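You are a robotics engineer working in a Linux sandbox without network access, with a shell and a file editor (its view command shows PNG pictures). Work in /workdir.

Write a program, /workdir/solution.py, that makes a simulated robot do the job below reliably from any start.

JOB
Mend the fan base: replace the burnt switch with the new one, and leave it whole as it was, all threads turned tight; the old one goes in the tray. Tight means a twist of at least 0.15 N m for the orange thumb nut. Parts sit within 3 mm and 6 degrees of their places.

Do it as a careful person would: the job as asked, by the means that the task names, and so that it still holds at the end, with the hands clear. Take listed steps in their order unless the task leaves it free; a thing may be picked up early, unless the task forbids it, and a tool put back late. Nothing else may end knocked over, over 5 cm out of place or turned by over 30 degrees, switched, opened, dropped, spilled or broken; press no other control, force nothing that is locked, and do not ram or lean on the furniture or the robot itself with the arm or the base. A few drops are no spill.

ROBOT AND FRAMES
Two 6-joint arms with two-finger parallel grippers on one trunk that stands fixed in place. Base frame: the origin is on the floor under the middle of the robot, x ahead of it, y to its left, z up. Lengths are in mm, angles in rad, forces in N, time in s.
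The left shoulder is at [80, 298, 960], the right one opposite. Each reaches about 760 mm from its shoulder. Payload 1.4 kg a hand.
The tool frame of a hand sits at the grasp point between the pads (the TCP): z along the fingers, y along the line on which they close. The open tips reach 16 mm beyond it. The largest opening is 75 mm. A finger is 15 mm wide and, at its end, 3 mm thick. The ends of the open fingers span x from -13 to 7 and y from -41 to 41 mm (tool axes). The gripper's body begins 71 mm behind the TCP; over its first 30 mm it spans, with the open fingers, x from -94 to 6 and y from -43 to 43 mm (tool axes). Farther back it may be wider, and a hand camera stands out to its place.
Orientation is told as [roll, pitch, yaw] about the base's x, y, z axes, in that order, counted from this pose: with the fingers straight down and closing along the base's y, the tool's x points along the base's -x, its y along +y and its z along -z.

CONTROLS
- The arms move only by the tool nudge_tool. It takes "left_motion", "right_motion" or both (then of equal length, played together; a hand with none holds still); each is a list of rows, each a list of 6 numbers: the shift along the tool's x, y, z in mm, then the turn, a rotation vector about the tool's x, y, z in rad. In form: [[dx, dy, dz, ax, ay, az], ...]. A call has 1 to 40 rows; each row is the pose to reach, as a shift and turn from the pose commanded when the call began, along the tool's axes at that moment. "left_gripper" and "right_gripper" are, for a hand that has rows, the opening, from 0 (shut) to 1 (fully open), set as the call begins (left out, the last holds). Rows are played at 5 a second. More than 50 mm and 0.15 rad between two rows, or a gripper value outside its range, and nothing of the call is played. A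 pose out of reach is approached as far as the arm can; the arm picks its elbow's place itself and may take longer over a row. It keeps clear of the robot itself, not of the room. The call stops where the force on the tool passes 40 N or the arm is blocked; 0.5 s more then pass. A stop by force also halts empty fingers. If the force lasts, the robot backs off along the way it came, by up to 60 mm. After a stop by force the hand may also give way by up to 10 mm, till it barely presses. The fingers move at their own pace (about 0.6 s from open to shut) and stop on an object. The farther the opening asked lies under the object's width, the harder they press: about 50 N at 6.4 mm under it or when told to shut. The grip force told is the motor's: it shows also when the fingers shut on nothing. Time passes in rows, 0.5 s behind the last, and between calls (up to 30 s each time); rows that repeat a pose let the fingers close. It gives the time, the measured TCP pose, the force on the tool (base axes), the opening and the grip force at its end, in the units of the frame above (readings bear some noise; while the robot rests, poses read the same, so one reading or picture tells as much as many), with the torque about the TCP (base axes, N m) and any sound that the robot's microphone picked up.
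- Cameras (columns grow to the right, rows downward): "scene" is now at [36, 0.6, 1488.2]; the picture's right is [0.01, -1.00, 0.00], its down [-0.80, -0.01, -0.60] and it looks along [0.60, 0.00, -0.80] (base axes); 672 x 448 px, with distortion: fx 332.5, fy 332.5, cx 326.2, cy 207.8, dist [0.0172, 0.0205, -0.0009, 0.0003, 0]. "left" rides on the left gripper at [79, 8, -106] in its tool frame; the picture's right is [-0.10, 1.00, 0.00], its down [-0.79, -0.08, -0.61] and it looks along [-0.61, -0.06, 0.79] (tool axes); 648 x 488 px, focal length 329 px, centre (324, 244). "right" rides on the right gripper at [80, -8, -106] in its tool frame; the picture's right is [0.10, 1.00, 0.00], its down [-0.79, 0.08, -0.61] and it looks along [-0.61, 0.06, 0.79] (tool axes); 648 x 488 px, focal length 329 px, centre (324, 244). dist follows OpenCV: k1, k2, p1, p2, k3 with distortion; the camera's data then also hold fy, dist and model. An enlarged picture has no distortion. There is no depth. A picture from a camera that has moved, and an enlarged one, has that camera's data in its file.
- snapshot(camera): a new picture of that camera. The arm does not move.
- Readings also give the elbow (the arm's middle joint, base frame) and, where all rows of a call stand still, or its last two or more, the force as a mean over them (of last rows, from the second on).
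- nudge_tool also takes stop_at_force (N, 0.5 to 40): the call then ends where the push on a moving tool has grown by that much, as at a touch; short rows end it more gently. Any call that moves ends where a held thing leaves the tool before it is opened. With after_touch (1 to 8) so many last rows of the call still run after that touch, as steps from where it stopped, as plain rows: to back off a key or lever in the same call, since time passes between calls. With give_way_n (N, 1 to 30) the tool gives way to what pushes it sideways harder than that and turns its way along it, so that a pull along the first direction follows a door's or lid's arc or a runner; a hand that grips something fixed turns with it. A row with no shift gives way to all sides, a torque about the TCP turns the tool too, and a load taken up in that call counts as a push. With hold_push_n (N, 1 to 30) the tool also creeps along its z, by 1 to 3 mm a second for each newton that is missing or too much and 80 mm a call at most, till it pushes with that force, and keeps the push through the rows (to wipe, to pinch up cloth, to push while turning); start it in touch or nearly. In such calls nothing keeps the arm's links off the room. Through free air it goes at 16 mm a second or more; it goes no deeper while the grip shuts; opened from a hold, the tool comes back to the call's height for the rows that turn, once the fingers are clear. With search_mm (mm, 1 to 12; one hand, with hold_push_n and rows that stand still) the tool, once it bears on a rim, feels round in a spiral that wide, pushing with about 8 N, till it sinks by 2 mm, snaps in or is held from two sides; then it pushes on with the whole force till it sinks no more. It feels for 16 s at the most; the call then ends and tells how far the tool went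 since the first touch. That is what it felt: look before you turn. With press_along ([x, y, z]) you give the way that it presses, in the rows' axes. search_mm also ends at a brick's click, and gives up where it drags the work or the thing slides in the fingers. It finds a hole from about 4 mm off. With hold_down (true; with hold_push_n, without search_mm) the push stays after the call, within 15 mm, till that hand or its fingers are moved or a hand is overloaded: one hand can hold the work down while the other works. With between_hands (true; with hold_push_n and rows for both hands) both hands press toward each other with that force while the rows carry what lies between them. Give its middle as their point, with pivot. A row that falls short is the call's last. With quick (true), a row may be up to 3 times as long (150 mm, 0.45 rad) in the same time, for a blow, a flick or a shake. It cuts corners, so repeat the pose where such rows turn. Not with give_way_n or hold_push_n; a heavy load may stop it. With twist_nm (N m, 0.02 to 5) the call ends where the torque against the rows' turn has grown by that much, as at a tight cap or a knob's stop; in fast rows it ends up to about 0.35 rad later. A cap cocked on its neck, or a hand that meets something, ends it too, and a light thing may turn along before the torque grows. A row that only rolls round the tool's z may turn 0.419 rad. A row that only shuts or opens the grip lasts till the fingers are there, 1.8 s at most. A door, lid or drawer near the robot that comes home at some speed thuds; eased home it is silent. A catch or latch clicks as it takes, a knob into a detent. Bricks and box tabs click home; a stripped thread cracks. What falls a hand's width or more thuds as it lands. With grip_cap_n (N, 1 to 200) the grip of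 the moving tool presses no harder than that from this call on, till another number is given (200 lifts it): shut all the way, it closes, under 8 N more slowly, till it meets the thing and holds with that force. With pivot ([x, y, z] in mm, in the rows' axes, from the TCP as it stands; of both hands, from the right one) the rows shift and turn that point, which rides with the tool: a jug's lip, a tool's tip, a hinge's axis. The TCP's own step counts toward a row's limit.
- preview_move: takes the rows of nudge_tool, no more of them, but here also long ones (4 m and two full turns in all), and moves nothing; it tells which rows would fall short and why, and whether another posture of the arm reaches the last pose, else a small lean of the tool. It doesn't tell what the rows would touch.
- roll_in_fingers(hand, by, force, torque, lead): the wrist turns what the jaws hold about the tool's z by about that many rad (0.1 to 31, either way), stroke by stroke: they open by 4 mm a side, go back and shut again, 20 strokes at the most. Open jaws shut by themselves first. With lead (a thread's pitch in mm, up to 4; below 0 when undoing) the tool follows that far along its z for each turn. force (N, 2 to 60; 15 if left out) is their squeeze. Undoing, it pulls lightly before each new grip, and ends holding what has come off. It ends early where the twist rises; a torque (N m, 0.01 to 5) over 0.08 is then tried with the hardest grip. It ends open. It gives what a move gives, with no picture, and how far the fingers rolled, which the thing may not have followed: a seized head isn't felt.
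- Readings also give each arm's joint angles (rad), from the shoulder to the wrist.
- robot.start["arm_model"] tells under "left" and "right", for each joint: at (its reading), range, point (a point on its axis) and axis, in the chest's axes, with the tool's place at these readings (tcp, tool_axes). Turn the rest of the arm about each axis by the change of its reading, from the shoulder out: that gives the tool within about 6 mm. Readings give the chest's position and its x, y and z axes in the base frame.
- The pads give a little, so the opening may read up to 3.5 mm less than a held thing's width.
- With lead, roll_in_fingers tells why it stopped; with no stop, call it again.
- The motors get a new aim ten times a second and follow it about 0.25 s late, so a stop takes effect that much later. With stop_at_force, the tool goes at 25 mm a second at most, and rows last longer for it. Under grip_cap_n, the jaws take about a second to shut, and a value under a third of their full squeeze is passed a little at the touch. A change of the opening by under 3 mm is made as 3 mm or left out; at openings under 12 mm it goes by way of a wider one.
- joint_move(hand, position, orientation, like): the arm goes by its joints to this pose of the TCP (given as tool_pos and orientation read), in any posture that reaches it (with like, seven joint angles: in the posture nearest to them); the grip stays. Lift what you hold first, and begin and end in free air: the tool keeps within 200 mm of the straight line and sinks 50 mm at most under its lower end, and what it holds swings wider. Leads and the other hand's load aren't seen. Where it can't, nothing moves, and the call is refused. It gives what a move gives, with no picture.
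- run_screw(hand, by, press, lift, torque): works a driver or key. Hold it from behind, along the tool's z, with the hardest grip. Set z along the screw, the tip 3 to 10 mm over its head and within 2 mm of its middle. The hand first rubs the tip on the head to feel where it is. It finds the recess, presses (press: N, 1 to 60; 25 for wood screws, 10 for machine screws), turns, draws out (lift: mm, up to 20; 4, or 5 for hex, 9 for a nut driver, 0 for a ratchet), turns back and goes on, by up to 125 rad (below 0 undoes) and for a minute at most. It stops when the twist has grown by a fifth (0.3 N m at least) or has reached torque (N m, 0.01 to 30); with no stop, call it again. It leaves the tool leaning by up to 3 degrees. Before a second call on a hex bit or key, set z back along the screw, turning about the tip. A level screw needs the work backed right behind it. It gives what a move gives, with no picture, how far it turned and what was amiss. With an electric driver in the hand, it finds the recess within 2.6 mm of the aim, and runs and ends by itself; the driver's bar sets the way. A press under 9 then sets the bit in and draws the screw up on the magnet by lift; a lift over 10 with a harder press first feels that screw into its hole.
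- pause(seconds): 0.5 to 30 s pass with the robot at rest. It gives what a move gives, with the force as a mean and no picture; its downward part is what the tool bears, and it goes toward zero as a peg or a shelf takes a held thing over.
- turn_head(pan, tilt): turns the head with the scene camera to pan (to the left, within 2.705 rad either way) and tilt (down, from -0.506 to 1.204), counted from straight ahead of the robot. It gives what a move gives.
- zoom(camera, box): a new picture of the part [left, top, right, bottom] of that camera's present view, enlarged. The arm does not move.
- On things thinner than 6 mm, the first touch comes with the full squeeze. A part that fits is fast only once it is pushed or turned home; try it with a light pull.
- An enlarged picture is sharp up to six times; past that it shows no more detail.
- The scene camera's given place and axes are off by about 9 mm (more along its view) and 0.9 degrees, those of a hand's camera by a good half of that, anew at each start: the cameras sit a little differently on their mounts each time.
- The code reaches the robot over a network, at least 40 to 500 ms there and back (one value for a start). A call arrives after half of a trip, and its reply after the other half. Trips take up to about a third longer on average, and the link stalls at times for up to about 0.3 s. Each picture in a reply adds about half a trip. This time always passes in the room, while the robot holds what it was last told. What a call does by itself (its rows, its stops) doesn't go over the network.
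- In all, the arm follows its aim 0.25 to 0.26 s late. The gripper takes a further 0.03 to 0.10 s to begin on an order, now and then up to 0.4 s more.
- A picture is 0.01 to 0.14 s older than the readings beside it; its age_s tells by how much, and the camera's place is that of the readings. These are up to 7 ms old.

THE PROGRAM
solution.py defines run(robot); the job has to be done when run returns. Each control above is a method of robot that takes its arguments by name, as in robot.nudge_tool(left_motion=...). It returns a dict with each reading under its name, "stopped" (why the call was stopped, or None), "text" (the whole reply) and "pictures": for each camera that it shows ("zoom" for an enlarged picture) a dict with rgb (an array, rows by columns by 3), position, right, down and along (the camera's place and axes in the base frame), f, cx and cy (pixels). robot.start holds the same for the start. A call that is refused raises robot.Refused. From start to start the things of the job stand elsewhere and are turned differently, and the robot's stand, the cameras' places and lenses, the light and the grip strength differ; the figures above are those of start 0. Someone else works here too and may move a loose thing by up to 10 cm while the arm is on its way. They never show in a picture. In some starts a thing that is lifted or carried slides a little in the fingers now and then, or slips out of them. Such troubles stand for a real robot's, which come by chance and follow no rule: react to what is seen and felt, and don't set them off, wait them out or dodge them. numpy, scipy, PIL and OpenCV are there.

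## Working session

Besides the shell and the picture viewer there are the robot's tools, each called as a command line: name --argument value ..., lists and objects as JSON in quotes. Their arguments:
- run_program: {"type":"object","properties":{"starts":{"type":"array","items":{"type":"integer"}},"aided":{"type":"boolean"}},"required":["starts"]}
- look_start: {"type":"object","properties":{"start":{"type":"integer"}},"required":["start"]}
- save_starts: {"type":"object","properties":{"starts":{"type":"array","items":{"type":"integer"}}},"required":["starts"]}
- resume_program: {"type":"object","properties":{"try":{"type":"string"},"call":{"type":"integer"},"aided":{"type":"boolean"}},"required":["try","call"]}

Start 0 reads:
t: 0.0
left_tool_pos: [326.6, 266.5, 1016.2]
left_orientation: [0.007, -0.01, -0.007]
left_wrist_force: [-0.7, 0.5, 0.6]
left_ft_torque: [-0.03, -0.01, 0.0]
left_width: 75.0
left_finger_force: 0.0
left_joint angles: [0.112, 0.154, 0.0, 1.513, 1.464, 1.578, 0.105]
left_elbow: [119.9, 293.1, 1221.0]
right_tool_pos: [268.6, -58.6, 1016.0]
right_orientation: [0.001, -0.007, 0.011]
right_wrist_force: [0.0, 0.4, 0.3]
right_ft_torque: [0.0, 0.02, 0.03]
right_width: 75.0
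right_finger_force: 0.0
right_joint angles: [0.766, 0.307, 0.0, 1.325, 1.503, 1.574, 0.756]
right_elbow: [132.0, -231.0, 1212.1]
chest position: [0.0, -0.1, 959.9]
chest axes: [[1.0, 0.0004, 0.0], [-0.0004, 1.0, 0.0], [0.0, 0.0, 1.0]]
head pan, tilt: [0.007, 0.922]
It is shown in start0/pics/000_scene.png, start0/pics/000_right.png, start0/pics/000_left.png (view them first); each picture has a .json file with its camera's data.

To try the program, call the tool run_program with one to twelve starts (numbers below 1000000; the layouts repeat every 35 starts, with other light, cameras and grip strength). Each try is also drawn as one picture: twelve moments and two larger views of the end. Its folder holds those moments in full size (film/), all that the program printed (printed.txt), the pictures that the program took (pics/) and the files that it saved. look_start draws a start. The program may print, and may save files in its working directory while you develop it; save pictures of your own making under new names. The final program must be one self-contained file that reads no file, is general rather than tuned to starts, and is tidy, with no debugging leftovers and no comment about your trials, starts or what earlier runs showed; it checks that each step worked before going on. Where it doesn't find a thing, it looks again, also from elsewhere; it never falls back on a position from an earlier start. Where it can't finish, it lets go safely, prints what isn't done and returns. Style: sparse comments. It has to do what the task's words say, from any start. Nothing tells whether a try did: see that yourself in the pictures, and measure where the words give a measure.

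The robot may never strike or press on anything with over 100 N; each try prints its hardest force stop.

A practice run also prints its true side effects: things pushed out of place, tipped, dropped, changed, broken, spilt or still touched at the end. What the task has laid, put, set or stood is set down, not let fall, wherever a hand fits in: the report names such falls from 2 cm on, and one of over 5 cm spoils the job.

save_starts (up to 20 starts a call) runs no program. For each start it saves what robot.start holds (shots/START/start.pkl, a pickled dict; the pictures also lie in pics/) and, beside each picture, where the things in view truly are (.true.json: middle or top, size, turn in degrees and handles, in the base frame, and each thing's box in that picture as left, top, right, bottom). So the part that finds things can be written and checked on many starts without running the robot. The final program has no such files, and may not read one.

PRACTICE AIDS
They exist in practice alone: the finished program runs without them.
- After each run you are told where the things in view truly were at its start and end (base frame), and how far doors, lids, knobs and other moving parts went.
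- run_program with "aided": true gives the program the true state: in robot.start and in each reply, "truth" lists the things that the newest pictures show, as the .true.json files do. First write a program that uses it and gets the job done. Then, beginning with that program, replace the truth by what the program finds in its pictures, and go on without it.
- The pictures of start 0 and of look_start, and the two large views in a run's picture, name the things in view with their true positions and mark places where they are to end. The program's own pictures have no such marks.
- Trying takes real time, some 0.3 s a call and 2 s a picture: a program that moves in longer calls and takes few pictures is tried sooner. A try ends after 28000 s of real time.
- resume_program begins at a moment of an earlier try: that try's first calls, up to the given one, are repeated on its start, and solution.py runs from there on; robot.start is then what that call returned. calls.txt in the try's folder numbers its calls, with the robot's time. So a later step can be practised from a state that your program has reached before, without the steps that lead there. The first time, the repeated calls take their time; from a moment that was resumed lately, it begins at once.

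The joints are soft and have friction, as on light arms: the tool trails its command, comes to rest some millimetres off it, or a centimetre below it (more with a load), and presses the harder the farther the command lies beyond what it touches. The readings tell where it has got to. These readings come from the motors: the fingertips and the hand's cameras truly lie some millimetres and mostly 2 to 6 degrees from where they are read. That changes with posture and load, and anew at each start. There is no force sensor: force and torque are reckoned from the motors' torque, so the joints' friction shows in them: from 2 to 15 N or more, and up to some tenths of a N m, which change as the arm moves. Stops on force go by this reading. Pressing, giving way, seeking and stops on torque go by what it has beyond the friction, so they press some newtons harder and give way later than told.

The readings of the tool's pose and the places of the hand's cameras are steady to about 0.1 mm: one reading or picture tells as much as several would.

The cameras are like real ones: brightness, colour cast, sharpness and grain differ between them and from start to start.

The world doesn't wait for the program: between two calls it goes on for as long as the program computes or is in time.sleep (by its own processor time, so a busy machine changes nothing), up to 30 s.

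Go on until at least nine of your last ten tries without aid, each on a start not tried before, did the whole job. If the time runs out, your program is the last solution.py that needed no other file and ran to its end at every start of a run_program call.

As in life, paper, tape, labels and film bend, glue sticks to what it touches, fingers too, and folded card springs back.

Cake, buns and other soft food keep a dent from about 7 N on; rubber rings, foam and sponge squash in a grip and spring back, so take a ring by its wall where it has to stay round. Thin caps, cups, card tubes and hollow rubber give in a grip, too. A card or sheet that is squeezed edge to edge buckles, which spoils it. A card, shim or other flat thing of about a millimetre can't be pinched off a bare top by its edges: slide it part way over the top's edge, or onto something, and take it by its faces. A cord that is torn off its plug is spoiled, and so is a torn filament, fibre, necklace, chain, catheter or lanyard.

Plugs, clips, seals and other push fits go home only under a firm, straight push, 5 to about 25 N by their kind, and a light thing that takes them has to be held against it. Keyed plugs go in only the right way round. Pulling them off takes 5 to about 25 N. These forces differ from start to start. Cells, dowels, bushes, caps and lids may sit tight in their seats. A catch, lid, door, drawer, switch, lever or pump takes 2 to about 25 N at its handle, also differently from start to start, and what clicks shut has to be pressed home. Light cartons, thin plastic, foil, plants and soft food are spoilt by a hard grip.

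```bash
cd /workdir; ls -laR . | head -50; nproc; python3 -V
```

```text
.:
total 16
drwxr-xr-x  4 agent agent 4096 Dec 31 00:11 .
drwxr-xr-x 22 root  root  4096 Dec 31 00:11 ..
drwxr-xr-x  2 agent agent 4096 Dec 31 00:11 pics
drwxr-xr-x  3 agent agent 4096 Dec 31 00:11 start0

./pics:
total 8
drwxr-xr-x 2 agent agent 4096 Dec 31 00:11 .
drwxr-xr-x 4 agent agent 4096 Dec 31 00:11 ..

./start0:
total 12
drwxr-xr-x 3 agent agent 4096 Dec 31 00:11 .
drwxr-xr-x 4 agent agent 4096 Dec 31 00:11 ..
drwxr-xr-x 2 agent agent 4096 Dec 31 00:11 pics

./start0/pics:
total 1192
drwxr-xr-x 2 agent agent   4096 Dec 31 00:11 .
drwxr-xr-x 3 agent agent   4096 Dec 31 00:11 ..
-rw-r--r-- 1 agent agent    195 Jan  1  1970 000_left.json
-rw-r--r-- 1 agent agent 399822 Jan  1  1970 000_left.png
-rw-r--r-- 1 agent agent    193 Jan  1  1970 000_right.json
-rw-r--r-- 1 agent agent 431678 Jan  1  1970 000_right.png
-rw-r--r-- 1 agent agent    268 Jan  1  1970 000_scene.json
-rw-r--r-- 1 agent agent 364101 Jan  1  1970 000_scene.png
2
Python 3.13.15
```

View /workdir/start0/pics/000_scene.png

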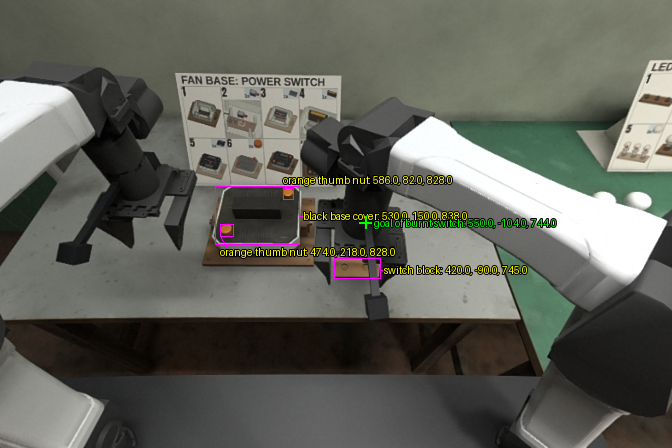

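View /workdir/start0/pics/000_right.png

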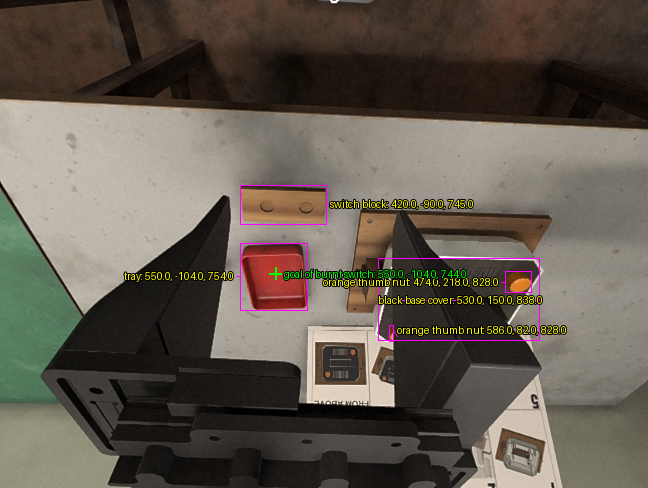

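View /workdir/start0/pics/000_left.png

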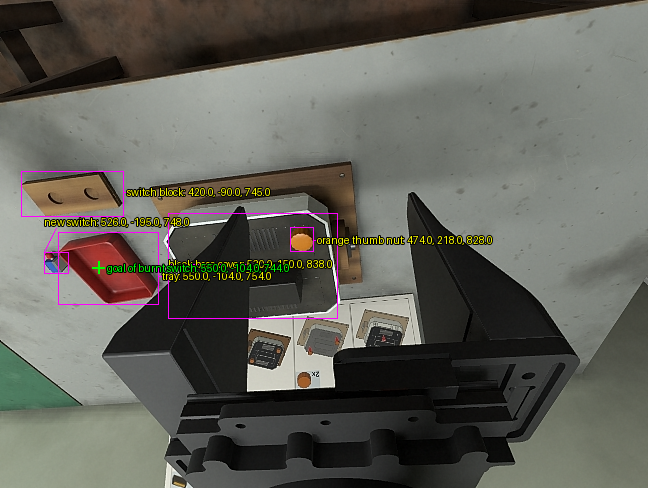

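save_starts --starts '[0,1,2,3,4,5,6,7,8,9,10,11,12,13,14,15,16,17,18,19]'

```text
shots/0: start.pkl, pics/000_scene.true.json, pics/000_right.true.json, pics/000_left.true.json
shots/1: start.pkl, pics/000_scene.true.json, pics/000_right.true.json, pics/000_left.true.json
shots/2: start.pkl, pics/000_scene.true.json, pics/000_right.true.json, pics/000_left.true.json
shots/3: start.pkl, pics/000_scene.true.json, pics/000_right.true.json, pics/000_left.true.json
shots/4: start.pkl, pics/000_scene.true.json, pics/000_right.true.json, pics/000_left.true.json
shots/5: start.pkl, pics/000_scene.true.json, pics/000_right.true.json, pics/000_left.true.json
shots/6: start.pkl, pics/000_scene.true.json, pics/000_right.true.json, pics/000_left.true.json
shots/7: start.pkl, pics/000_scene.true.json, pics/000_right.true.json, pics/000_left.true.json
shots/8: start.pkl, pics/000_scene.true.json, pics/000_right.true.json, pics/000_left.true.json
shots/9: start.pkl, pics/000_scene.true.json, pics/000_right.true.json, pics/000_left.true.json
shots/10: start.pkl, pics/000_scene.true.json, pics/000_right.true.json, pics/000_left.true.json
shots/11: start.pkl, pics/000_scene.true.json, pics/000_right.true.json, pics/000_left.true.json
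shots/12: start.pkl, pics/000_scene.true.json, pics/000_right.true.json, pics/000_left.true.json
shots/13: start.pkl, pics/000_scene.true.json, pics/000_right.true.json, pics/000_left.true.json
shots/14: start.pkl, pics/000_scene.true.json, pics/000_right.true.json, pics/000_left.true.json
shots/15: start.pkl, pics/000_scene.true.json, pics/000_right.true.json, pics/000_left.true.json
shots/16: start.pkl, pics/000_scene.true.json, pics/000_right.true.json, pics/000_left.true.json
shots/17: start.pkl, pics/000_scene.true.json, pics/000_right.true.json, pics/000_left.true.json
shots/18: start.pkl, pics/000_scene.true.json, pics/000_right.true.json, pics/000_left.true.json
shots/19: start.pkl, pics/000_scene.true.json, pics/000_right.true.json, pics/000_left.true.json
```

```bash
cd /workdir; cat start0/pics/*.json; ls -R shots | head -40; cat shots/0/pics/*.true.json
```

```text
{"position": [245.6, 273.6, 1120.9], "right": [0.1053, 0.9944, 0.0067], "down": [0.7798, -0.0867, 0.62], "along": [0.6171, -0.0601, -0.7846], "f": 328.6, "cx": 324.0, "cy": 244.0, "age_s": 0.075}{"position": [188.3, -66.8, 1121.3], "right": [-0.1071, 0.9943, 0.001], "down": [0.7809, 0.0835, 0.619], "along": [0.6154, 0.067, -0.7854], "f": 328.6, "cx": 324.0, "cy": 244.0, "age_s": 0.092}{"position": [36.0, 0.6, 1488.2], "right": [0.0071, -1.0, 0.0], "down": [-0.7969, -0.0057, -0.6041], "along": [0.6041, 0.0043, -0.7969], "f": 332.5, "cx": 326.2, "cy": 207.8, "fy": 332.5, "dist": [0.0172, 0.0205, -0.0009, 0.0003, 0], "model": "radial", "age_s": 0.066}shots:
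0
1
10
11
12
13
14
15
16
17
18
19
2
3
4
5
6
7
8
9

shots/0:
pics
start.pkl

shots/0/pics:
000_left.json
000_left.png
000_left.true.json
000_right.json
000_right.png
000_right.true.json
000_scene.json
000_scene.png
000_scene.true.json

shots/1:
pics
start.pkl
{"time_s": 0.0, "things": [{"name": "black base cover", "centre": [530.0, 150.0, 838.0], "size": [191.0, 171.0, 45.0], "yaw": -90.0, "tilt": 0, "foot_top_z": [816.0, 861.0], "box": [168, 213, 337, 318]}, {"name": "new switch", "centre": [526.0, -195.0, 748.0], "size": [34.0, 16.0, 23.0], "yaw": 176.0, "tilt": 90, "foot_top_z": [740.0, 756.0], "box": [44, 252, 68, 273]}, {"name": "orange thumb nut", "centre": [474.0, 218.0, 828.0], "size": [26.0, 26.0, 15.0], "yaw": -90.0, "tilt": 0, "foot_top_z": [820.0, 835.0], "box": [290, 227, 313, 251]}, {"name": "orange thumb nut", "centre": [586.0, 82.0, 828.0], "size": [26.0, 26.0, 15.0], "yaw": -90.0, "tilt": 0, "foot_top_z": [820.0, 835.0]}, {"name": "scrap", "top": [550.0, -104.0, 744.0], "size": [114.0, 84.0], "yaw": -175.0}, {"name": "switch block", "centre": [420.0, -90.0, 745.0], "size": [110.0, 50.0, 11.0], "yaw": -90.0, "tilt": 0, "foot_top_z": [740.0, 751.0], "box": [21, 171, 123, 216]}, {"name": "tray", "centre": [550.0, -104.0, 754.0], "size": [120.0, 90.0, 28.0], "yaw": -175.0, "tilt": 0, "foot_top_z": [740.0, 768.0], "box": [58, 232, 158, 304]}]}{"time_s": 0.0, "things": [{"name": "black base cover", "centre": [530.0, 150.0, 838.0], "size": [191.0, 171.0, 45.0], "yaw": -90.0, "tilt": 0, "foot_top_z": [816.0, 861.0], "box": [378, 258, 539, 340]}, {"name": "new switch", "centre": [526.0, -195.0, 748.0], "size": [34.0, 16.0, 23.0], "yaw": 176.0, "tilt": 90, "foot_top_z": [740.0, 756.0]}, {"name": "orange thumb nut", "centre": [474.0, 218.0, 828.0], "size": [26.0, 26.0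, 15.0], "yaw": -90.0, "tilt": 0, "foot_top_z": [820.0, 835.0], "box": [505, 271, 531, 292]}, {"name": "orange thumb nut", "centre": [586.0, 82.0, 828.0], "size": [26.0, 26.0, 15.0], "yaw": -90.0, "tilt": 0, "foot_top_z": [820.0, 835.0], "box": [389, 325, 393, 341]}, {"name": "scrap", "top": [550.0, -104.0, 744.0], "size": [114.0, 84.0], "yaw": -175.0}, {"name": "switch block", "centre": [420.0, -90.0, 745.0], "size": [110.0, 50.0, 11.0], "yaw": -90.0, "tilt": 0, "foot_top_z": [740.0, 751.0], "box": [240, 185, 326, 224]}, {"name": "tray", "centre": [550.0, -104.0, 754.0], "size": [120.0, 90.0, 28.0], "yaw": -175.0, "tilt": 0, "foot_top_z": [740.0, 768.0], "box": [240, 243, 307, 310]}]}{"time_s": 0.0, "things": [{"name": "black base cover", "centre": [530.0, 150.0, 838.0], "size": [191.0, 171.0, 45.0], "yaw": -90.0, "tilt": 0, "foot_top_z": [816.0, 861.0], "box": [215, 186, 299, 244]}, {"name": "new switch", "centre": [526.0, -195.0, 748.0], "size": [34.0, 16.0, 23.0], "yaw": 176.0, "tilt": 90, "foot_top_z": [740.0, 756.0]}, {"name": "orange thumb nut", "centre": [474.0, 218.0, 828.0], "size": [26.0, 26.0, 15.0], "yaw": -90.0, "tilt": 0, "foot_top_z": [820.0, 835.0], "box": [220, 224, 233, 236]}, {"name": "orange thumb nut", "centre": [586.0, 82.0, 828.0], "size": [26.0, 26.0, 15.0], "yaw": -90.0, "tilt": 0, "foot_top_z": [820.0, 835.0], "box": [283, 188, 293, 199]}, {"name": "scrap", "top": [550.0, -104.0, 744.0], "size": [114.0, 84.0], "yaw": -175.0}, {"name": "switch block", "centre": [420.0, -90.0, 745.0], "size": [110.0, 50.0, 11.0], "yaw": -90.0, "tilt": 0, "foot_top_z": [740.0, 751.0], "box": [334, 258, 380, 278]}, {"name": "tray", "centre": [550.0, -104.0, 754.0], "size": [120.0, 90.0, 28.0], "yaw": -175.0, "tilt": 0, "foot_top_z": [740.0, 768.0]}]}
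```

```bash
cd /workdir; mkdir -p dev; cat > dev/summ.py <<'E'
import json,pickle,glob,sys
from PIL import Image
import numpy as np
ids=sorted(int(p.split('/')[1]) for p in glob.glob('shots/*'))
for i in ids:
    T=json.load(open(f'shots/{i}/pics/000_scene.true.json'))['things']
    s=pickle.load(open(f'shots/{i}/start.pkl','rb'))
    print(i, s['left_tool_pos'], s['right_tool_pos'], s['chest position'])
    for t in T: print('    ',t['name'],t.get('centre',t.get('top')),t['size'],t['yaw'],t.get('tilt'))
for k in range(0,len(ids),12):
    ims=[Image.open(f'shots/{i}/pics/000_scene.png') for i in ids[k:k+12]]
    W=Image.new('RGB',(672*3,448*4))
    for j,im in enumerate(ims): W.paste(im,(672*(j%3),448*(j//3)))
    W.save(f'dev/scenes{k//12}.png')
s=pickle.load(open(f'shots/0/start.pkl','rb'))
for k,v in s.items():
    if k!='pictures': print(k,repr(v))
print({k:(v if k!='rgb' else v.shape) for k,v in s['pictures']['scene'].items()})
E
python3 dev/summ.py
```

```text
0 [326.6, 266.5, 1016.2] [268.6, -58.6, 1016.0] [0.0, -0.1, 959.9]
     black base cover [530.0, 150.0, 838.0] [191.0, 171.0, 45.0] -90.0 0
     new switch [526.0, -195.0, 748.0] [34.0, 16.0, 23.0] 176.0 90
     orange thumb nut [474.0, 218.0, 828.0] [26.0, 26.0, 15.0] -90.0 0
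     orange thumb nut [586.0, 82.0, 828.0] [26.0, 26.0, 15.0] -90.0 0
     scrap [550.0, -104.0, 744.0] [114.0, 84.0] -175.0 None
     switch block [420.0, -90.0, 745.0] [110.0, 50.0, 11.0] -90.0 0
     tray [550.0, -104.0, 754.0] [120.0, 90.0, 28.0] -175.0 0
1 [294.6, 266.8, 1016.2] [400.1, -301.4, 884.6] [0.0, -0.0, 960.0]
     black base cover [480.0, 150.0, 838.0] [191.0, 171.0, 45.0] -90.0 0
     new switch [337.0, 51.0, 748.0] [34.0, 16.0, 23.0] 20.0 90
     orange thumb nut [424.0, 218.0, 828.0] [26.0, 26.0, 15.0] -90.0 0
     orange thumb nut [536.0, 82.0, 828.0] [26.0, 26.0, 15.0] -90.0 0
     scrap [478.0, -82.0, 744.0] [114.0, 84.0] 70.0 None
     switch block [370.0, -90.0, 745.0] [110.0, 50.0, 11.0] -90.0 0
     tray [478.0, -82.0, 754.0] [120.0, 90.0, 28.0] 70.0 0
2 [279.1, 183.8, 1015.8] [269.8, -42.5, 1016.5] [0.1, 0.1, 960.1]
     black base cover [480.0, 150.0, 838.0] [191.0, 171.0, 45.0] -90.0 0
     new switch [346.0, -177.0, 748.0] [34.0, 16.0, 23.0] -168.0 90
     orange thumb nut [424.0, 218.0, 828.0] [26.0, 26.0, 15.0] -90.0 0
     orange thumb nut [536.0, 82.0, 828.0] [26.0, 26.0, 15.0] -90.0 0
     scrap [506.0, -118.0, 744.0] [114.0, 84.0] -169.0 None
     switch block [370.0, -90.0, 745.0] [110.0, 50.0, 11.0] -90.0 0
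     tray [506.0, -118.0, 754.0] [120.0, 90.0, 28.0] -169.0 0
3 [315.0, 241.8, 1015.8] [270.8, -33.4, 1015.7] [0.1, 0.1, 960.0]
     black base cover [480.0, 200.0, 838.0] [191.0, 171.0, 45.0] -90.0 0
     new switch [398.0, 57.0, 752.0] [34.0, 16.0, 23.0] 0.0 118
     orange thumb nut [424.0, 268.0, 828.0] [26.0, 26.0, 15.0] -90.0 0
     orange thumb nut [536.0, 132.0, 828.0] [26.0, 26.0, 15.0] -90.0 0
     scrap [510.0, -36.0, 744.0] [114.0, 84.0] 153.0 None
     switch block [370.0, -40.0, 745.0] [110.0, 50.0, 11.0] -90.0 0
     tray [510.0, -36.0, 754.0] [120.0, 90.0, 28.0] 153.0 0
4 [278.7, 183.8, 1016.4] [399.7, -298.9, 884.8] [-0.0, -0.0, 960.1]
     black base cover [380.0, 150.0, 838.0] [191.0, 171.0, 45.0] -90.0 0
     new switch [375.0, -29.0, 748.0] [34.0, 16.0, 23.0] 51.0 90
     orange thumb nut [324.0, 218.0, 828.0] [26.0, 26.0, 15.0] -90.0 0
     orange thumb nut [436.0, 82.0, 828.0] [26.0, 26.0, 15.0] -90.0 0
     scrap [470.0, -150.0, 744.0] [114.0, 84.0] -90.0 None
     tray [470.0, -150.0, 754.0] [120.0, 90.0, 28.0] -90.0 0
     switch block [270.0, -90.0, 745.0] [110.0, 50.0, 11.0] -90.0 0
     leaflet [617.0, 256.0, 873.0] [420.0, 193.0, 265.0] -81.0 0
5 [309.3, 301.7, 1015.3] [311.6, -242.7, 1016.1] [0.3, 0.1, 959.9]
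     black base cover [410.0, -127.0, 838.0] [191.0, 171.0, 45.0] -135.0 0
     new switch [193.0, -272.0, 748.0] [34.0, 16.0, 23.0] -147.0 90
     orange thumb nut [419.0, -40.0, 828.0] [26.0, 26.0, 15.0] -135.0 0
     orange thumb nut [402.0, -215.0, 828.0] [26.0, 26.0, 15.0] -135.0 0
     scrap [258.0, -323.0, 744.0] [114.0, 84.0] -128.0 None
     tray [258.0, -323.0, 754.0] [120.0, 90.0, 28.0] -128.0 0
     switch block [163.0, -219.0, 745.0] [110.0, 50.0, 11.0] -135.0 0
     leaflet [589.0, -303.0, 873.0] [420.0, 193.0, 265.0] -128.0 0
6 [286.0, 172.4, 1016.4] [396.7, -301.2, 884.9] [-0.3, -0.2, 959.9]
     black base cover [530.0, 150.0, 838.0] [191.0, 171.0, 45.0] -90.0 0
     new switch [444.0, 3.0, 753.0] [34.0, 16.0, 23.0] 110.0 90
     orange thumb nut [474.0, 218.0, 828.0] [26.0, 26.0, 15.0] -90.0 0
     orange thumb nut [586.0, 82.0, 828.0] [26.0, 26.0, 15.0] -90.0 0
     scrap [559.0, -83.0, 744.0] [114.0, 84.0] -94.0 None
     switch block [420.0, -90.0, 745.0] [110.0, 50.0, 11.0] -90.0 0
     tray [559.0, -83.0, 754.0] [120.0, 90.0, 28.0] -94.0 0
7 [311.5, 245.9, 1015.9] [270.1, -39.0, 1016.7] [-0.0, 0.1, 960.1]
     black base cover [480.0, 150.0, 838.0] [191.0, 171.0, 45.0] -90.0 0
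     orange thumb nut [424.0, 218.0, 828.0] [26.0, 26.0, 15.0] -90.0 0
     orange thumb nut [536.0, 82.0, 828.0] [26.0, 26.0, 15.0] -90.0 0
     scrap [477.0, -85.0, 744.0] [114.0, 84.0] -106.0 None
     switch block [370.0, -90.0, 745.0] [110.0, 50.0, 11.0] -90.0 0
     tray [477.0, -85.0, 754.0] [120.0, 90.0, 28.0] -106.0 0
8 [285.3, 176.3, 1016.2] [269.4, -40.4, 1016.9] [0.0, -0.0, 960.2]
     black base cover [530.0, 150.0, 838.0] [191.0, 171.0, 45.0] -90.0 0
     new switch [336.0, 164.0, 748.0] [34.0, 16.0, 23.0] 180.0 90
     orange thumb nut [474.0, 218.0, 828.0] [26.0, 26.0, 15.0] -90.0 0
     orange thumb nut [586.0, 82.0, 828.0] [26.0, 26.0, 15.0] -90.0 0
     scrap [606.0, -67.0, 744.0] [114.0, 84.0] -54.0 None
     switch block [420.0, -90.0, 745.0] [110.0, 50.0, 11.0] -90.0 0
     tray [606.0, -67.0, 754.0] [120.0, 90.0, 28.0] -54.0 0
9 [311.1, 288.3, 1016.0] [400.5, -299.1, 884.9] [0.1, 0.0, 960.0]
     black base cover [480.0, 200.0, 838.0] [191.0, 171.0, 45.0] -90.0 0
     new switch [339.0, 192.0, 748.0] [34.0, 16.0, 23.0] 132.0 90
     orange thumb nut [424.0, 268.0, 828.0] [26.0, 26.0, 15.0] -90.0 0
     orange thumb nut [536.0, 132.0, 828.0] [26.0, 26.0, 15.0] -90.0 0
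     scrap [570.0, -100.0, 744.0] [114.0, 84.0] -90.0 None
     tray [570.0, -100.0, 754.0] [120.0, 90.0, 28.0] -90.0 0
     switch block [370.0, -40.0, 745.0] [110.0, 50.0, 11.0] -90.0 0
10 [294.4, 157.7, 1016.2] [262.2, -81.3, 1016.1] [-0.1, 0.1, 959.9]
     black base cover [530.0, 100.0, 838.0] [191.0, 171.0, 45.0] -90.0 0
     new switch [340.0, 9.0, 748.0] [34.0, 16.0, 23.0] 88.0 90
     orange thumb nut [474.0, 168.0, 828.0] [26.0, 26.0, 15.0] -90.0 0
     orange thumb nut [586.0, 32.0, 828.0] [26.0, 26.0, 15.0] -90.0 0
     scrap [539.0, -139.0, 744.0] [114.0, 84.0] -134.0 None
     switch block [420.0, -140.0, 745.0] [110.0, 50.0, 11.0] -90.0 0
     tray [539.0, -139.0, 754.0] [120.0, 90.0, 28.0] -134.0 0
11 [309.2, 301.7, 1015.7] [303.1, -253.2, 1016.2] [-0.0, -0.1, 959.9]
     black base cover [445.0, -163.0, 838.0] [191.0, 171.0, 45.0] -135.0 0
     new switch [225.0, -146.0, 748.0] [34.0, 16.0, 23.0] -124.0 90
     orange thumb nut [454.0, -75.0, 828.0] [26.0, 26.0, 15.0] -135.0 0
     orange thumb nut [437.0, -250.0, 828.0] [26.0, 26.0, 15.0] -135.0 0
     scrap [315.0, -333.0, 744.0] [114.0, 84.0] -86.0 None
     tray [315.0, -333.0, 754.0] [120.0, 90.0, 28.0] -86.0 0
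     switch block [198.0, -255.0, 745.0] [110.0, 50.0, 11.0] -135.0 0
     leaflet [676.0, -411.0, 873.0] [420.0, 193.0, 265.0] -134.0 0
12 [263.9, 296.7, 1015.6] [400.4, -302.0, 884.6] [0.0, 0.1, 960.0]
     black base cover [480.0, 200.0, 838.0] [191.0, 171.0, 45.0] -90.0 0
     new switch [459.0, -181.0, 748.0] [34.0, 16.0, 23.0] 168.0 90
     orange thumb nut [424.0, 268.0, 828.0] [26.0, 26.0, 15.0] -90.0 0
     orange thumb nut [536.0, 132.0, 828.0] [26.0, 26.0, 15.0] -90.0 0
     scrap [519.0, -33.0, 744.0] [114.0, 84.0] 18.0 None
     switch block [370.0, -40.0, 745.0] [110.0, 50.0, 11.0] -90.0 0
     tray [519.0, -33.0, 754.0] [120.0, 90.0, 28.0] 18.0 0
13 [300.0, 260.5, 1015.7] [272.1, -32.8, 1016.0] [0.0, -0.0, 960.0]
     black base cover [530.0, 150.0, 838.0] [191.0, 171.0, 45.0] -90.0 0
     new switch [371.0, -264.0, 748.0] [34.0, 16.0, 23.0] -132.0 90
     orange thumb nut [474.0, 218.0, 828.0] [26.0, 26.0, 15.0] -90.0 0
     orange thumb nut [586.0, 82.0, 828.0] [26.0, 26.0, 15.0] -90.0 0
     scrap [527.0, -108.0, 744.0] [114.0, 84.0] -74.0 None
     switch block [420.0, -90.0, 745.0] [110.0, 50.0, 11.0] -90.0 0
     tray [527.0, -108.0, 754.0] [120.0, 90.0, 28.0] -74.0 0
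14 [276.7, 187.0, 1016.1] [267.4, -61.7, 1016.1] [-0.2, 0.1, 960.2]
     black base cover [530.0, 150.0, 838.0] [191.0, 171.0, 45.0] -90.0 0
     new switch [373.0, 180.0, 748.0] [34.0, 16.0, 23.0] 17.0 90
     orange thumb nut [474.0, 218.0, 828.0] [26.0, 26.0, 15.0] -90.0 0
     orange thumb nut [586.0, 82.0, 828.0] [26.0, 26.0, 15.0] -90.0 0
     scrap [611.0, -53.0, 744.0] [114.0, 84.0] -17.0 None
     switch block [420.0, -90.0, 745.0] [110.0, 50.0, 11.0] -90.0 0
     tray [611.0, -53.0, 754.0] [120.0, 90.0, 28.0] -17.0 0
15 [297.4, 155.9, 1016.1] [267.5, -53.5, 1016.6] [-0.0, -0.0, 960.1]
     black base cover [380.0, 100.0, 838.0] [191.0, 171.0, 45.0] -90.0 0
     new switch [212.0, 95.0, 748.0] [34.0, 16.0, 23.0] 142.0 90
     orange thumb nut [324.0, 168.0, 828.0] [26.0, 26.0, 15.0] -90.0 0
     orange thumb nut [436.0, 32.0, 828.0] [26.0, 26.0, 15.0] -90.0 0
     scrap [362.0, -181.0, 744.0] [114.0, 84.0] 84.0 None
     switch block [270.0, -140.0, 745.0] [110.0, 50.0, 11.0] -90.0 0
     tray [362.0, -181.0, 754.0] [120.0, 90.0, 28.0] 84.0 0
     leaflet [685.0, 20.0, 873.0] [420.0, 193.0, 265.0] -99.0 0
16 [309.6, 301.8, 1015.5] [291.8, -303.2, 1015.9] [-0.1, -0.1, 960.0]
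     black base cover [375.0, -163.0, 838.0] [191.0, 171.0, 45.0] -135.0 0
     new switch [258.0, -300.0, 748.0] [34.0, 16.0, 23.0] 135.0 90
     orange thumb nut [383.0, -75.0, 828.0] [26.0, 26.0, 15.0] -135.0 0
     orange thumb nut [366.0, -250.0, 828.0] [26.0, 26.0, 15.0] -135.0 0
     scrap [226.0, -438.0, 744.0] [114.0, 84.0] -135.0 None
     tray [226.0, -438.0, 754.0] [120.0, 90.0, 28.0] -135.0 0
     leaflet [644.0, -320.0, 873.0] [420.0, 193.0, 265.0] -134.0 0
17 [289.8, 170.8, 1016.0] [268.6, -50.1, 1017.0] [0.0, 0.0, 960.1]
     black base cover [430.0, 100.0, 838.0] [191.0, 171.0, 45.0] -90.0 0
     new switch [311.0, -256.0, 753.0] [34.0, 16.0, 23.0] -3.0 90
     orange thumb nut [374.0, 168.0, 828.0] [26.0, 26.0, 15.0] -90.0 0
     orange thumb nut [486.0, 32.0, 828.0] [26.0, 26.0, 15.0] -90.0 0
     scrap [472.0, -112.0, 744.0] [114.0, 84.0] -145.0 None
     switch block [344.0, -229.0, 745.0] [110.0, 50.0, 11.0] -91.0 0
     tray [472.0, -112.0, 754.0] [120.0, 90.0, 28.0] -145.0 0
18 [301.2, 144.6, 1016.6] [301.2, -144.5, 1016.4] [-0.1, 0.1, 960.1]
     black base cover [480.0, 50.0, 838.0] [191.0, 171.0, 45.0] -90.0 0
     new switch [571.0, -133.0, 748.0] [34.0, 16.0, 23.0] -83.0 90
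     orange thumb nut [424.0, 118.0, 828.0] [26.0, 26.0, 15.0] -90.0 0
     orange thumb nut [536.0, -18.0, 828.0] [26.0, 26.0, 15.0] -90.0 0
     scrap [570.0, -250.0, 744.0] [114.0, 84.0] -90.0 None
     switch block [370.0, -190.0, 745.0] [110.0, 50.0, 11.0] -90.0 0
     tray [570.0, -250.0, 754.0] [120.0, 90.0, 28.0] -90.0 0
     leaflet [698.0, 175.0, 873.0] [420.0, 193.0, 265.0] -90.0 0
19 [309.2, 298.1, 1015.2] [284.9, -275.8, 1015.7] [0.1, 0.2, 959.9]
     black base cover [410.0, -127.0, 838.0] [191.0, 171.0, 45.0] -135.0 0
     new switch [251.0, -222.0, 748.0] [34.0, 16.0, 23.0] -177.0 90
     orange thumb nut [419.0, -40.0, 828.0] [26.0, 26.0, 15.0] -135.0 0
     orange thumb nut [402.0, -215.0, 828.0] [26.0, 26.0, 15.0] -135.0 0
     scrap [307.0, -321.0, 744.0] [114.0, 84.0] -81.0 None
     tray [307.0, -321.0, 754.0] [120.0, 90.0, 28.0] -81.0 0
     switch block [163.0, -219.0, 745.0] [110.0, 50.0, 11.0] -135.0 0
     leaflet [688.0, -244.0, 873.0] [420.0, 193.0, 265.0] -121.0 0
stopped None
text 't: 0.0\nleft_tool_pos: [326.6, 266.5, 1016.2]\nleft_orientation: [0.007, -0.01, -0.007]\nleft_wrist_force: [-0.7, 0.5, 0.6]\nleft_ft_torque: [-0.03, -0.01, 0.0]\nleft_width: 75.0\nleft_finger_force: 0.0\nleft_joint angles: [0.112, 0.154, 0.0, 1.513, 1.464, 1.578, 0.105]\nleft_elbow: [119.9, 293.1, 1221.0]\nright_tool_pos: [268.6, -58.6, 1016.0]\nright_orientation: [0.001, -0.007, 0.011]\nright_wrist_force: [0.0, 0.4, 0.3]\nright_ft_torque: [0.0, 0.02, 0.03]\nright_width: 75.0\nright_finger_force: 0.0\nright_joint angles: [0.766, 0.307, 0.0, 1.325, 1.503, 1.574, 0.756]\nright_elbow: [132.0, -231.0, 1212.1]\nchest position: [0.0, -0.1, 959.9]\nchest axes: [[1.0, 0.0004, 0.0], [-0.0004, 1.0, 0.0], [0.0, 0.0, 1.0]]\nhead pan, tilt: [0.007, 0.922]'
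t 0.0
left_tool_pos [326.6, 266.5, 1016.2]
left_orientation [0.007, -0.01, -0.007]
left_wrist_force [-0.7, 0.5, 0.6]
left_ft_torque [-0.03, -0.01, 0.0]
left_width 75.0
left_finger_force 0.0
left_joint angles [0.112, 0.154, 0.0, 1.513, 1.464, 1.578, 0.105]
left_elbow [119.9, 293.1, 1221.0]
right_tool_pos [268.6, -58.6, 1016.0]
right_orientation [0.001, -0.007, 0.011]
right_wrist_force [0.0, 0.4, 0.3]
right_ft_torque [0.0, 0.02, 0.03]
right_width 75.0
right_finger_force 0.0
right_joint angles [0.766, 0.307, 0.0, 1.325, 1.503, 1.574, 0.756]
right_elbow [132.0, -231.0, 1212.1]
chest position [0.0, -0.1, 959.9]
chest axes [[1.0, 0.0004, 0.0], [-0.0004, 1.0, 0.0], [0.0, 0.0, 1.0]]
head pan, tilt [0.007, 0.922]
arm_model {'left': {'at': [0.1124, 0.15429, 0.00017, 1.51407, 1.46398, 1.57795, 0.10524], 'range': [[-2.58309, 3.01942], [-1.53589, 2.05949], [0.0, 0.0], [0.03491, 3.05433], [-1.53589, 1.53589], [0.03491, 3.10669], [-2.05949, 2.05949]], 'point': [[60.0, 300.0, -40.9], [79.9, 297.7, 0.0], [79.9, 297.7, 0.0], [120.2, 293.2, 260.9], [368.3, 265.2, 296.7], [408.2, 260.7, 223.1], [369.3, 265.3, 187.4]], 'axis': [[0.0, 0.0, -1.0], [0.1121, 0.9937, 0.0], [0.0, 0.0, 0.0], [0.1121, 0.9937, 0.0], [0.1121, 0.9937, 0.0], [0.9937, -0.1121, 0.0091], [-0.0099, -0.0062, 0.9999]], 'slides': [False, False, False, False, False, False, False], 'tcp': [326.6, 266.5, 56.0], 'tool_axes': [[-0.9999, 0.0071, -0.0099], [0.007, 1.0, 0.0062], [0.0099, 0.0062, -0.9999]]}, 'right': {'at': [0.76585, 0.30665, 0.0, 1.32453, 1.50308, 1.57446, 0.75555], 'range': [[-2.58309, 3.01942], [-1.53589, 2.05949], [0.0, 0.0], [0.03491, 3.05433], [-1.53589, 1.53589], [0.03491, 3.10669], [-2.05949, 2.05949]], 'point': [[60.0, -300.0, -40.9], [74.4, -286.1, 0.0], [74.4, -286.1, 0.0], [131.9, -230.9, 251.7], [310.8, -58.9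, 296.7], [339.6, -31.1, 223.0], [311.4, -58.4, 187.5]], 'axis': [[0.0, 0.0, 1.0], [-0.6931, 0.7209, 0.0], [0.0, 0.0, 0.0], [-0.6931, 0.7209, 0.0], [-0.6931, 0.7209, 0.0], [-0.7208, -0.6931, -0.0072], [0.0077, 0.0023, -1.0]], 'slides': [False, False, False, False, False, False, False], 'tcp': [268.4, -58.6, 56.1], 'tool_axes': [[-0.9999, -0.0101, -0.0077], [-0.0102, 0.9999, 0.0023], [0.0077, 0.0023, -1.0]]}}
{'position': array([3.6000e+01, 6.0000e-01, 1.4882e+03]), 'right': array([ 0.0071, -1.    ,  0.    ]), 'down': array([-0.7969, -0.0057, -0.6041]), 'along': array([ 0.6041,  0.0043, -0.7969]), 'f': 332.5, 'cx': 326.2, 'cy': 207.8, 'fy': 332.5, 'dist': array([ 0.0172,  0.0205, -0.0009,  0.0003,  0.    ]), 'model': 'radial', 'age_s': 0.066, 'rgb': (448, 672, 3)}
```

save_starts --starts '[20,21,22,23,24,25,26,27,28,29,30,31,32,33,34]'

```text
shots/20: start.pkl, pics/000_scene.true.json, pics/000_right.true.json, pics/000_left.true.json
shots/21: start.pkl, pics/000_scene.true.json, pics/000_right.true.json, pics/000_left.true.json
shots/22: start.pkl, pics/000_scene.true.json, pics/000_right.true.json, pics/000_left.true.json
shots/23: start.pkl, pics/000_scene.true.json, pics/000_right.true.json, pics/000_left.true.json
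shots/24: start.pkl, pics/000_scene.true.json, pics/000_right.true.json, pics/000_left.true.json
shots/25: start.pkl, pics/000_scene.true.json, pics/000_right.true.json, pics/000_left.true.json
shots/26: start.pkl, pics/000_scene.true.json, pics/000_right.true.json, pics/000_left.true.json
shots/27: start.pkl, pics/000_scene.true.json, pics/000_right.true.json, pics/000_left.true.json
shots/28: start.pkl, pics/000_scene.true.json, pics/000_right.true.json, pics/000_left.true.json
shots/29: start.pkl, pics/000_scene.true.json, pics/000_right.true.json, pics/000_left.true.json
shots/30: start.pkl, pics/000_scene.true.json, pics/000_right.true.json, pics/000_left.true.json
shots/31: start.pkl, pics/000_scene.true.json, pics/000_right.true.json, pics/000_left.true.json
shots/32: start.pkl, pics/000_scene.true.json, pics/000_right.true.json, pics/000_left.true.json
shots/33: start.pkl, pics/000_scene.true.json, pics/000_right.true.json, pics/000_left.true.json
shots/34: start.pkl, pics/000_scene.true.json, pics/000_right.true.json, pics/000_left.true.json
```

```bash
cd /workdir; python3 dev/summ.py | sed -n '/^20 /,/^stopped/p' | grep -v scrap; cat > solution.py <<'E'
import numpy as np
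def run(robot):
    r = robot.nudge_tool(right_motion=[[0,-40*i,-10*i,0,0,0] for i in range(1,7)])
    print(r['text'])
    print({k:v for k,v in r.items() if k not in('pictures','text')}, r['pictures'].keys())
    r = robot.turn_head(pan=0.15, tilt=0.7)
    print(r['text']); print(r['pictures'].keys())
    r = robot.snapshot(camera='scene')
    print(r['text'])
    r = robot.turn_head(pan=0.007, tilt=0.922)
    for box in ([170,65,350,190],[170,65,270,135],[250,65,350,135],[180,125,280,195],[250,125,350,195],[195,180,325,270],[320,190,450,285]):
        r = robot.zoom(camera='scene', box=box)
        print(r['text'])
        print({k:(v if k!='rgb' else v.shape) for k,v in r['pictures']['zoom'].items()})
E
```

```text
20 [287.0, 170.6, 1016.0] [265.8, -68.2, 1016.1] [0.1, 0.0, 959.9]
     black base cover [480.0, 50.0, 838.0] [191.0, 171.0, 45.0] -90.0 0
     new switch [305.0, -169.0, 748.0] [34.0, 16.0, 23.0] -37.0 90
     orange thumb nut [424.0, 118.0, 828.0] [26.0, 26.0, 15.0] -90.0 0
     orange thumb nut [536.0, -18.0, 828.0] [26.0, 26.0, 15.0] -90.0 0
     switch block [370.0, -190.0, 745.0] [110.0, 50.0, 11.0] -90.0 0
     tray [497.0, -179.0, 754.0] [120.0, 90.0, 28.0] -120.0 0
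21 [280.4, 278.5, 1015.8] [400.3, -300.0, 884.5] [0.1, -0.0, 960.0]
     black base cover [530.0, 250.0, 838.0] [191.0, 171.0, 45.0] -90.0 0
     new switch [481.0, -10.0, 748.0] [34.0, 16.0, 23.0] 121.0 90
     orange thumb nut [474.0, 318.0, 828.0] [26.0, 26.0, 15.0] -90.0 0
     orange thumb nut [586.0, 182.0, 828.0] [26.0, 26.0, 15.0] -90.0 0
     bulb housing [510.0, -598.0, 781.0] [54.0, 54.0, 70.0] -65.0 0
     switch block [420.0, 10.0, 745.0] [110.0, 50.0, 11.0] -90.0 0
     tray [620.0, -50.0, 754.0] [120.0, 90.0, 28.0] -90.0 0
     housing board [510.0, -680.0, 751.0] [240.0, 70.0, 22.0] -90.0 0
22 [294.2, 162.4, 1016.1] [270.2, -39.4, 1016.5] [-0.0, 0.0, 960.1]
     black base cover [430.0, 100.0, 838.0] [191.0, 171.0, 45.0] -90.0 0
     new switch [282.0, 53.0, 748.0] [34.0, 16.0, 23.0] 133.0 90
     orange thumb nut [374.0, 168.0, 828.0] [26.0, 26.0, 15.0] -90.0 0
     orange thumb nut [486.0, 32.0, 828.0] [26.0, 26.0, 15.0] -90.0 0
     switch block [320.0, -140.0, 745.0] [110.0, 50.0, 11.0] -90.0 0
     tray [461.0, -146.0, 754.0] [120.0, 90.0, 28.0] 162.0 0
23 [309.0, 301.3, 1016.0] [295.1, -263.1, 1016.0] [0.0, 0.0, 960.0]
     black base cover [445.0, -163.0, 838.0] [191.0, 171.0, 45.0] -135.0 0
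     new switch [211.0, -136.0, 748.0] [34.0, 16.0, 23.0] 171.0 90
     orange thumb nut [454.0, -75.0, 828.0] [26.0, 26.0, 15.0] -135.0 0
     orange thumb nut [437.0, -250.0, 828.0] [26.0, 26.0, 15.0] -135.0 0
     tray [276.0, -335.0, 754.0] [120.0, 90.0, 28.0] 4.0 0
     switch block [198.0, -255.0, 745.0] [110.0, 50.0, 11.0] -135.0 0
     leaflet [665.0, -372.0, 873.0] [420.0, 193.0, 265.0] -145.0 0
24 [275.2, 283.6, 1015.7] [399.7, -299.1, 884.5] [-0.0, -0.1, 959.9]
     black base cover [380.0, 150.0, 838.0] [191.0, 171.0, 45.0] -90.0 0
     new switch [229.0, 36.0, 748.0] [34.0, 16.0, 23.0] 1.0 90
     orange thumb nut [324.0, 218.0, 828.0] [26.0, 26.0, 15.0] -90.0 0
     orange thumb nut [436.0, 82.0, 828.0] [26.0, 26.0, 15.0] -90.0 0
     tray [410.0, -92.0, 754.0] [120.0, 90.0, 28.0] 102.0 0
     switch block [270.0, -90.0, 745.0] [110.0, 50.0, 11.0] -90.0 0
     leaflet [639.0, 250.0, 873.0] [420.0, 193.0, 265.0] -99.0 0
25 [297.0, 263.5, 1016.1] [400.1, -302.4, 884.3] [0.0, -0.2, 960.0]
     black base cover [530.0, 200.0, 838.0] [191.0, 171.0, 45.0] -90.0 0
     new switch [375.0, 158.0, 748.0] [34.0, 16.0, 23.0] 130.0 90
     orange thumb nut [474.0, 268.0, 828.0] [26.0, 26.0, 15.0] -90.0 0
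     orange thumb nut [586.0, 132.0, 828.0] [26.0, 26.0, 15.0] -90.0 0
     tray [537.0, -77.0, 754.0] [120.0, 90.0, 28.0] -46.0 0
     switch block [420.0, -40.0, 745.0] [110.0, 50.0, 11.0] -90.0 0
     bulb housing [510.0, -648.0, 781.0] [54.0, 54.0, 70.0] -65.0 0
26 [308.9, 300.8, 1014.9] [306.9, -336.2, 1016.0] [0.1, -0.2, 960.2]
     black base cover [410.0, -127.0, 838.0] [191.0, 171.0, 45.0] -135.0 0
     new switch [242.0, -56.0, 748.0] [34.0, 16.0, 23.0] -172.0 90
     orange thumb nut [419.0, -40.0, 828.0] [26.0, 26.0, 15.0] -135.0 0
     orange thumb nut [402.0, -215.0, 828.0] [26.0, 26.0, 15.0] -135.0 0
     tray [262.0, -403.0, 754.0] [120.0, 90.0, 28.0] -135.0 0
     switch block [163.0, -219.0, 745.0] [110.0, 50.0, 11.0] -135.0 0
     leaflet [577.0, -375.0, 873.0] [420.0, 193.0, 265.0] -141.0 0
27 [283.7, 279.0, 1015.9] [400.3, -301.5, 884.4] [0.1, 0.0, 959.9]
     black base cover [480.0, 250.0, 838.0] [191.0, 171.0, 45.0] -90.0 0
     new switch [413.0, -135.0, 748.0] [34.0, 16.0, 23.0] -104.0 90
     orange thumb nut [424.0, 318.0, 828.0] [26.0, 26.0, 15.0] -90.0 0
     orange thumb nut [536.0, 182.0, 828.0] [26.0, 26.0, 15.0] -90.0 0
     bulb housing [460.0, -598.0, 781.0] [54.0, 54.0, 70.0] -65.0 0
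     tray [570.0, -50.0, 754.0] [120.0, 90.0, 28.0] -90.0 0
     switch block [370.0, 10.0, 745.0] [110.0, 50.0, 11.0] -90.0 0
     housing board [460.0, -680.0, 751.0] [240.0, 70.0, 22.0] -90.0 0
28 [319.6, 301.8, 1016.4] [399.9, -300.2, 884.4] [0.0, -0.0, 960.0]
     black base cover [480.0, 200.0, 838.0] [191.0, 171.0, 45.0] -90.0 0
     new switch [430.0, 24.0, 748.0] [34.0, 16.0, 23.0] -48.0 90
     orange thumb nut [424.0, 268.0, 828.0] [26.0, 26.0, 15.0] -90.0 0
     orange thumb nut [536.0, 132.0, 828.0] [26.0, 26.0, 15.0] -90.0 0
     switch block [370.0, -40.0, 745.0] [110.0, 50.0, 11.0] -90.0 0
     tray [537.0, -14.0, 754.0] [120.0, 90.0, 28.0] -10.0 0
29 [277.3, 189.1, 1015.8] [277.6, -430.7, 1014.1] [-0.0, -0.0, 959.8]
     black base cover [430.0, 100.0, 838.0] [191.0, 171.0, 45.0] -90.0 0
     new switch [520.0, -93.0, 748.0] [34.0, 16.0, 23.0] -46.0 90
     orange thumb nut [374.0, 168.0, 828.0] [26.0, 26.0, 15.0] -90.0 0
     orange thumb nut [486.0, 32.0, 828.0] [26.0, 26.0, 15.0] -90.0 0
     switch block [320.0, -140.0, 745.0] [110.0, 50.0, 11.0] -90.0 0
     bulb housing [410.0, -748.0, 781.0] [54.0, 54.0, 70.0] -65.0 0
     tray [520.0, -200.0, 754.0] [120.0, 90.0, 28.0] -90.0 0
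30 [295.1, 162.5, 1015.8] [259.6, -89.4, 1016.0] [-0.0, 0.0, 960.0]
     black base cover [430.0, 100.0, 838.0] [191.0, 171.0, 45.0] -90.0 0
     new switch [512.0, -92.0, 748.0] [34.0, 16.0, 23.0] -77.0 90
     orange thumb nut [374.0, 168.0, 828.0] [26.0, 26.0, 15.0] -90.0 0
     orange thumb nut [486.0, 32.0, 828.0] [26.0, 26.0, 15.0] -90.0 0
     switch block [320.0, -140.0, 745.0] [110.0, 50.0, 11.0] -90.0 0
     tray [520.0, -200.0, 754.0] [120.0, 90.0, 28.0] -90.0 0
31 [332.3, 291.6, 1016.3] [284.2, -27.7, 1015.0] [0.1, 0.1, 960.0]
     black base cover [530.0, 150.0, 838.0] [191.0, 171.0, 45.0] -90.0 0
     new switch [383.0, 37.0, 748.0] [34.0, 16.0, 23.0] -60.0 90
     orange thumb nut [474.0, 218.0, 828.0] [26.0, 26.0, 15.0] -90.0 0
     orange thumb nut [586.0, 82.0, 828.0] [26.0, 26.0, 15.0] -90.0 0
     switch block [420.0, -90.0, 745.0] [110.0, 50.0, 11.0] -90.0 0
     tray [535.0, -118.0, 754.0] [120.0, 90.0, 28.0] -107.0 0
32 [317.5, 320.1, 1016.1] [400.2, -302.3, 884.5] [-0.0, 0.0, 960.1]
     black base cover [530.0, 200.0, 838.0] [191.0, 171.0, 45.0] -90.0 0
     new switch [349.0, 164.0, 748.0] [34.0, 16.0, 23.0] 152.0 90
     orange thumb nut [474.0, 268.0, 828.0] [26.0, 26.0, 15.0] -90.0 0
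     orange thumb nut [586.0, 132.0, 828.0] [26.0, 26.0, 15.0] -90.0 0
     switch block [420.0, -40.0, 745.0] [110.0, 50.0, 11.0] -90.0 0
     tray [545.0, -2.0, 754.0] [120.0, 90.0, 28.0] 98.0 0
33 [275.7, 189.7, 1015.6] [270.3, -35.9, 1016.3] [-0.1, 0.1, 960.0]
     black base cover [430.0, 150.0, 838.0] [191.0, 171.0, 45.0] -90.0 0
     new switch [260.0, -185.0, 748.0] [34.0, 16.0, 23.0] 7.0 90
     orange thumb nut [374.0, 218.0, 828.0] [26.0, 26.0, 15.0] -90.0 0
     orange thumb nut [486.0, 82.0, 828.0] [26.0, 26.0, 15.0] -90.0 0
     switch block [289.0, -124.0, 745.0] [110.0, 50.0, 11.0] -90.0 0
     tray [410.0, -108.0, 754.0] [120.0, 90.0, 28.0] 93.0 0
34 [282.7, 276.6, 1015.6] [400.0, -300.5, 884.5] [0.1, 0.0, 959.9]
     black base cover [530.0, 200.0, 838.0] [191.0, 171.0, 45.0] -90.0 0
     new switch [379.0, 212.0, 748.0] [34.0, 16.0, 23.0] 151.0 90
     orange thumb nut [474.0, 268.0, 828.0] [26.0, 26.0, 15.0] -90.0 0
     orange thumb nut [586.0, 132.0, 828.0] [26.0, 26.0, 15.0] -90.0 0
     switch block [420.0, -40.0, 745.0] [110.0, 50.0, 11.0] -90.0 0
     tray [595.0, -1.0, 754.0] [120.0, 90.0, 28.0] -179.0 0
stopped None
```

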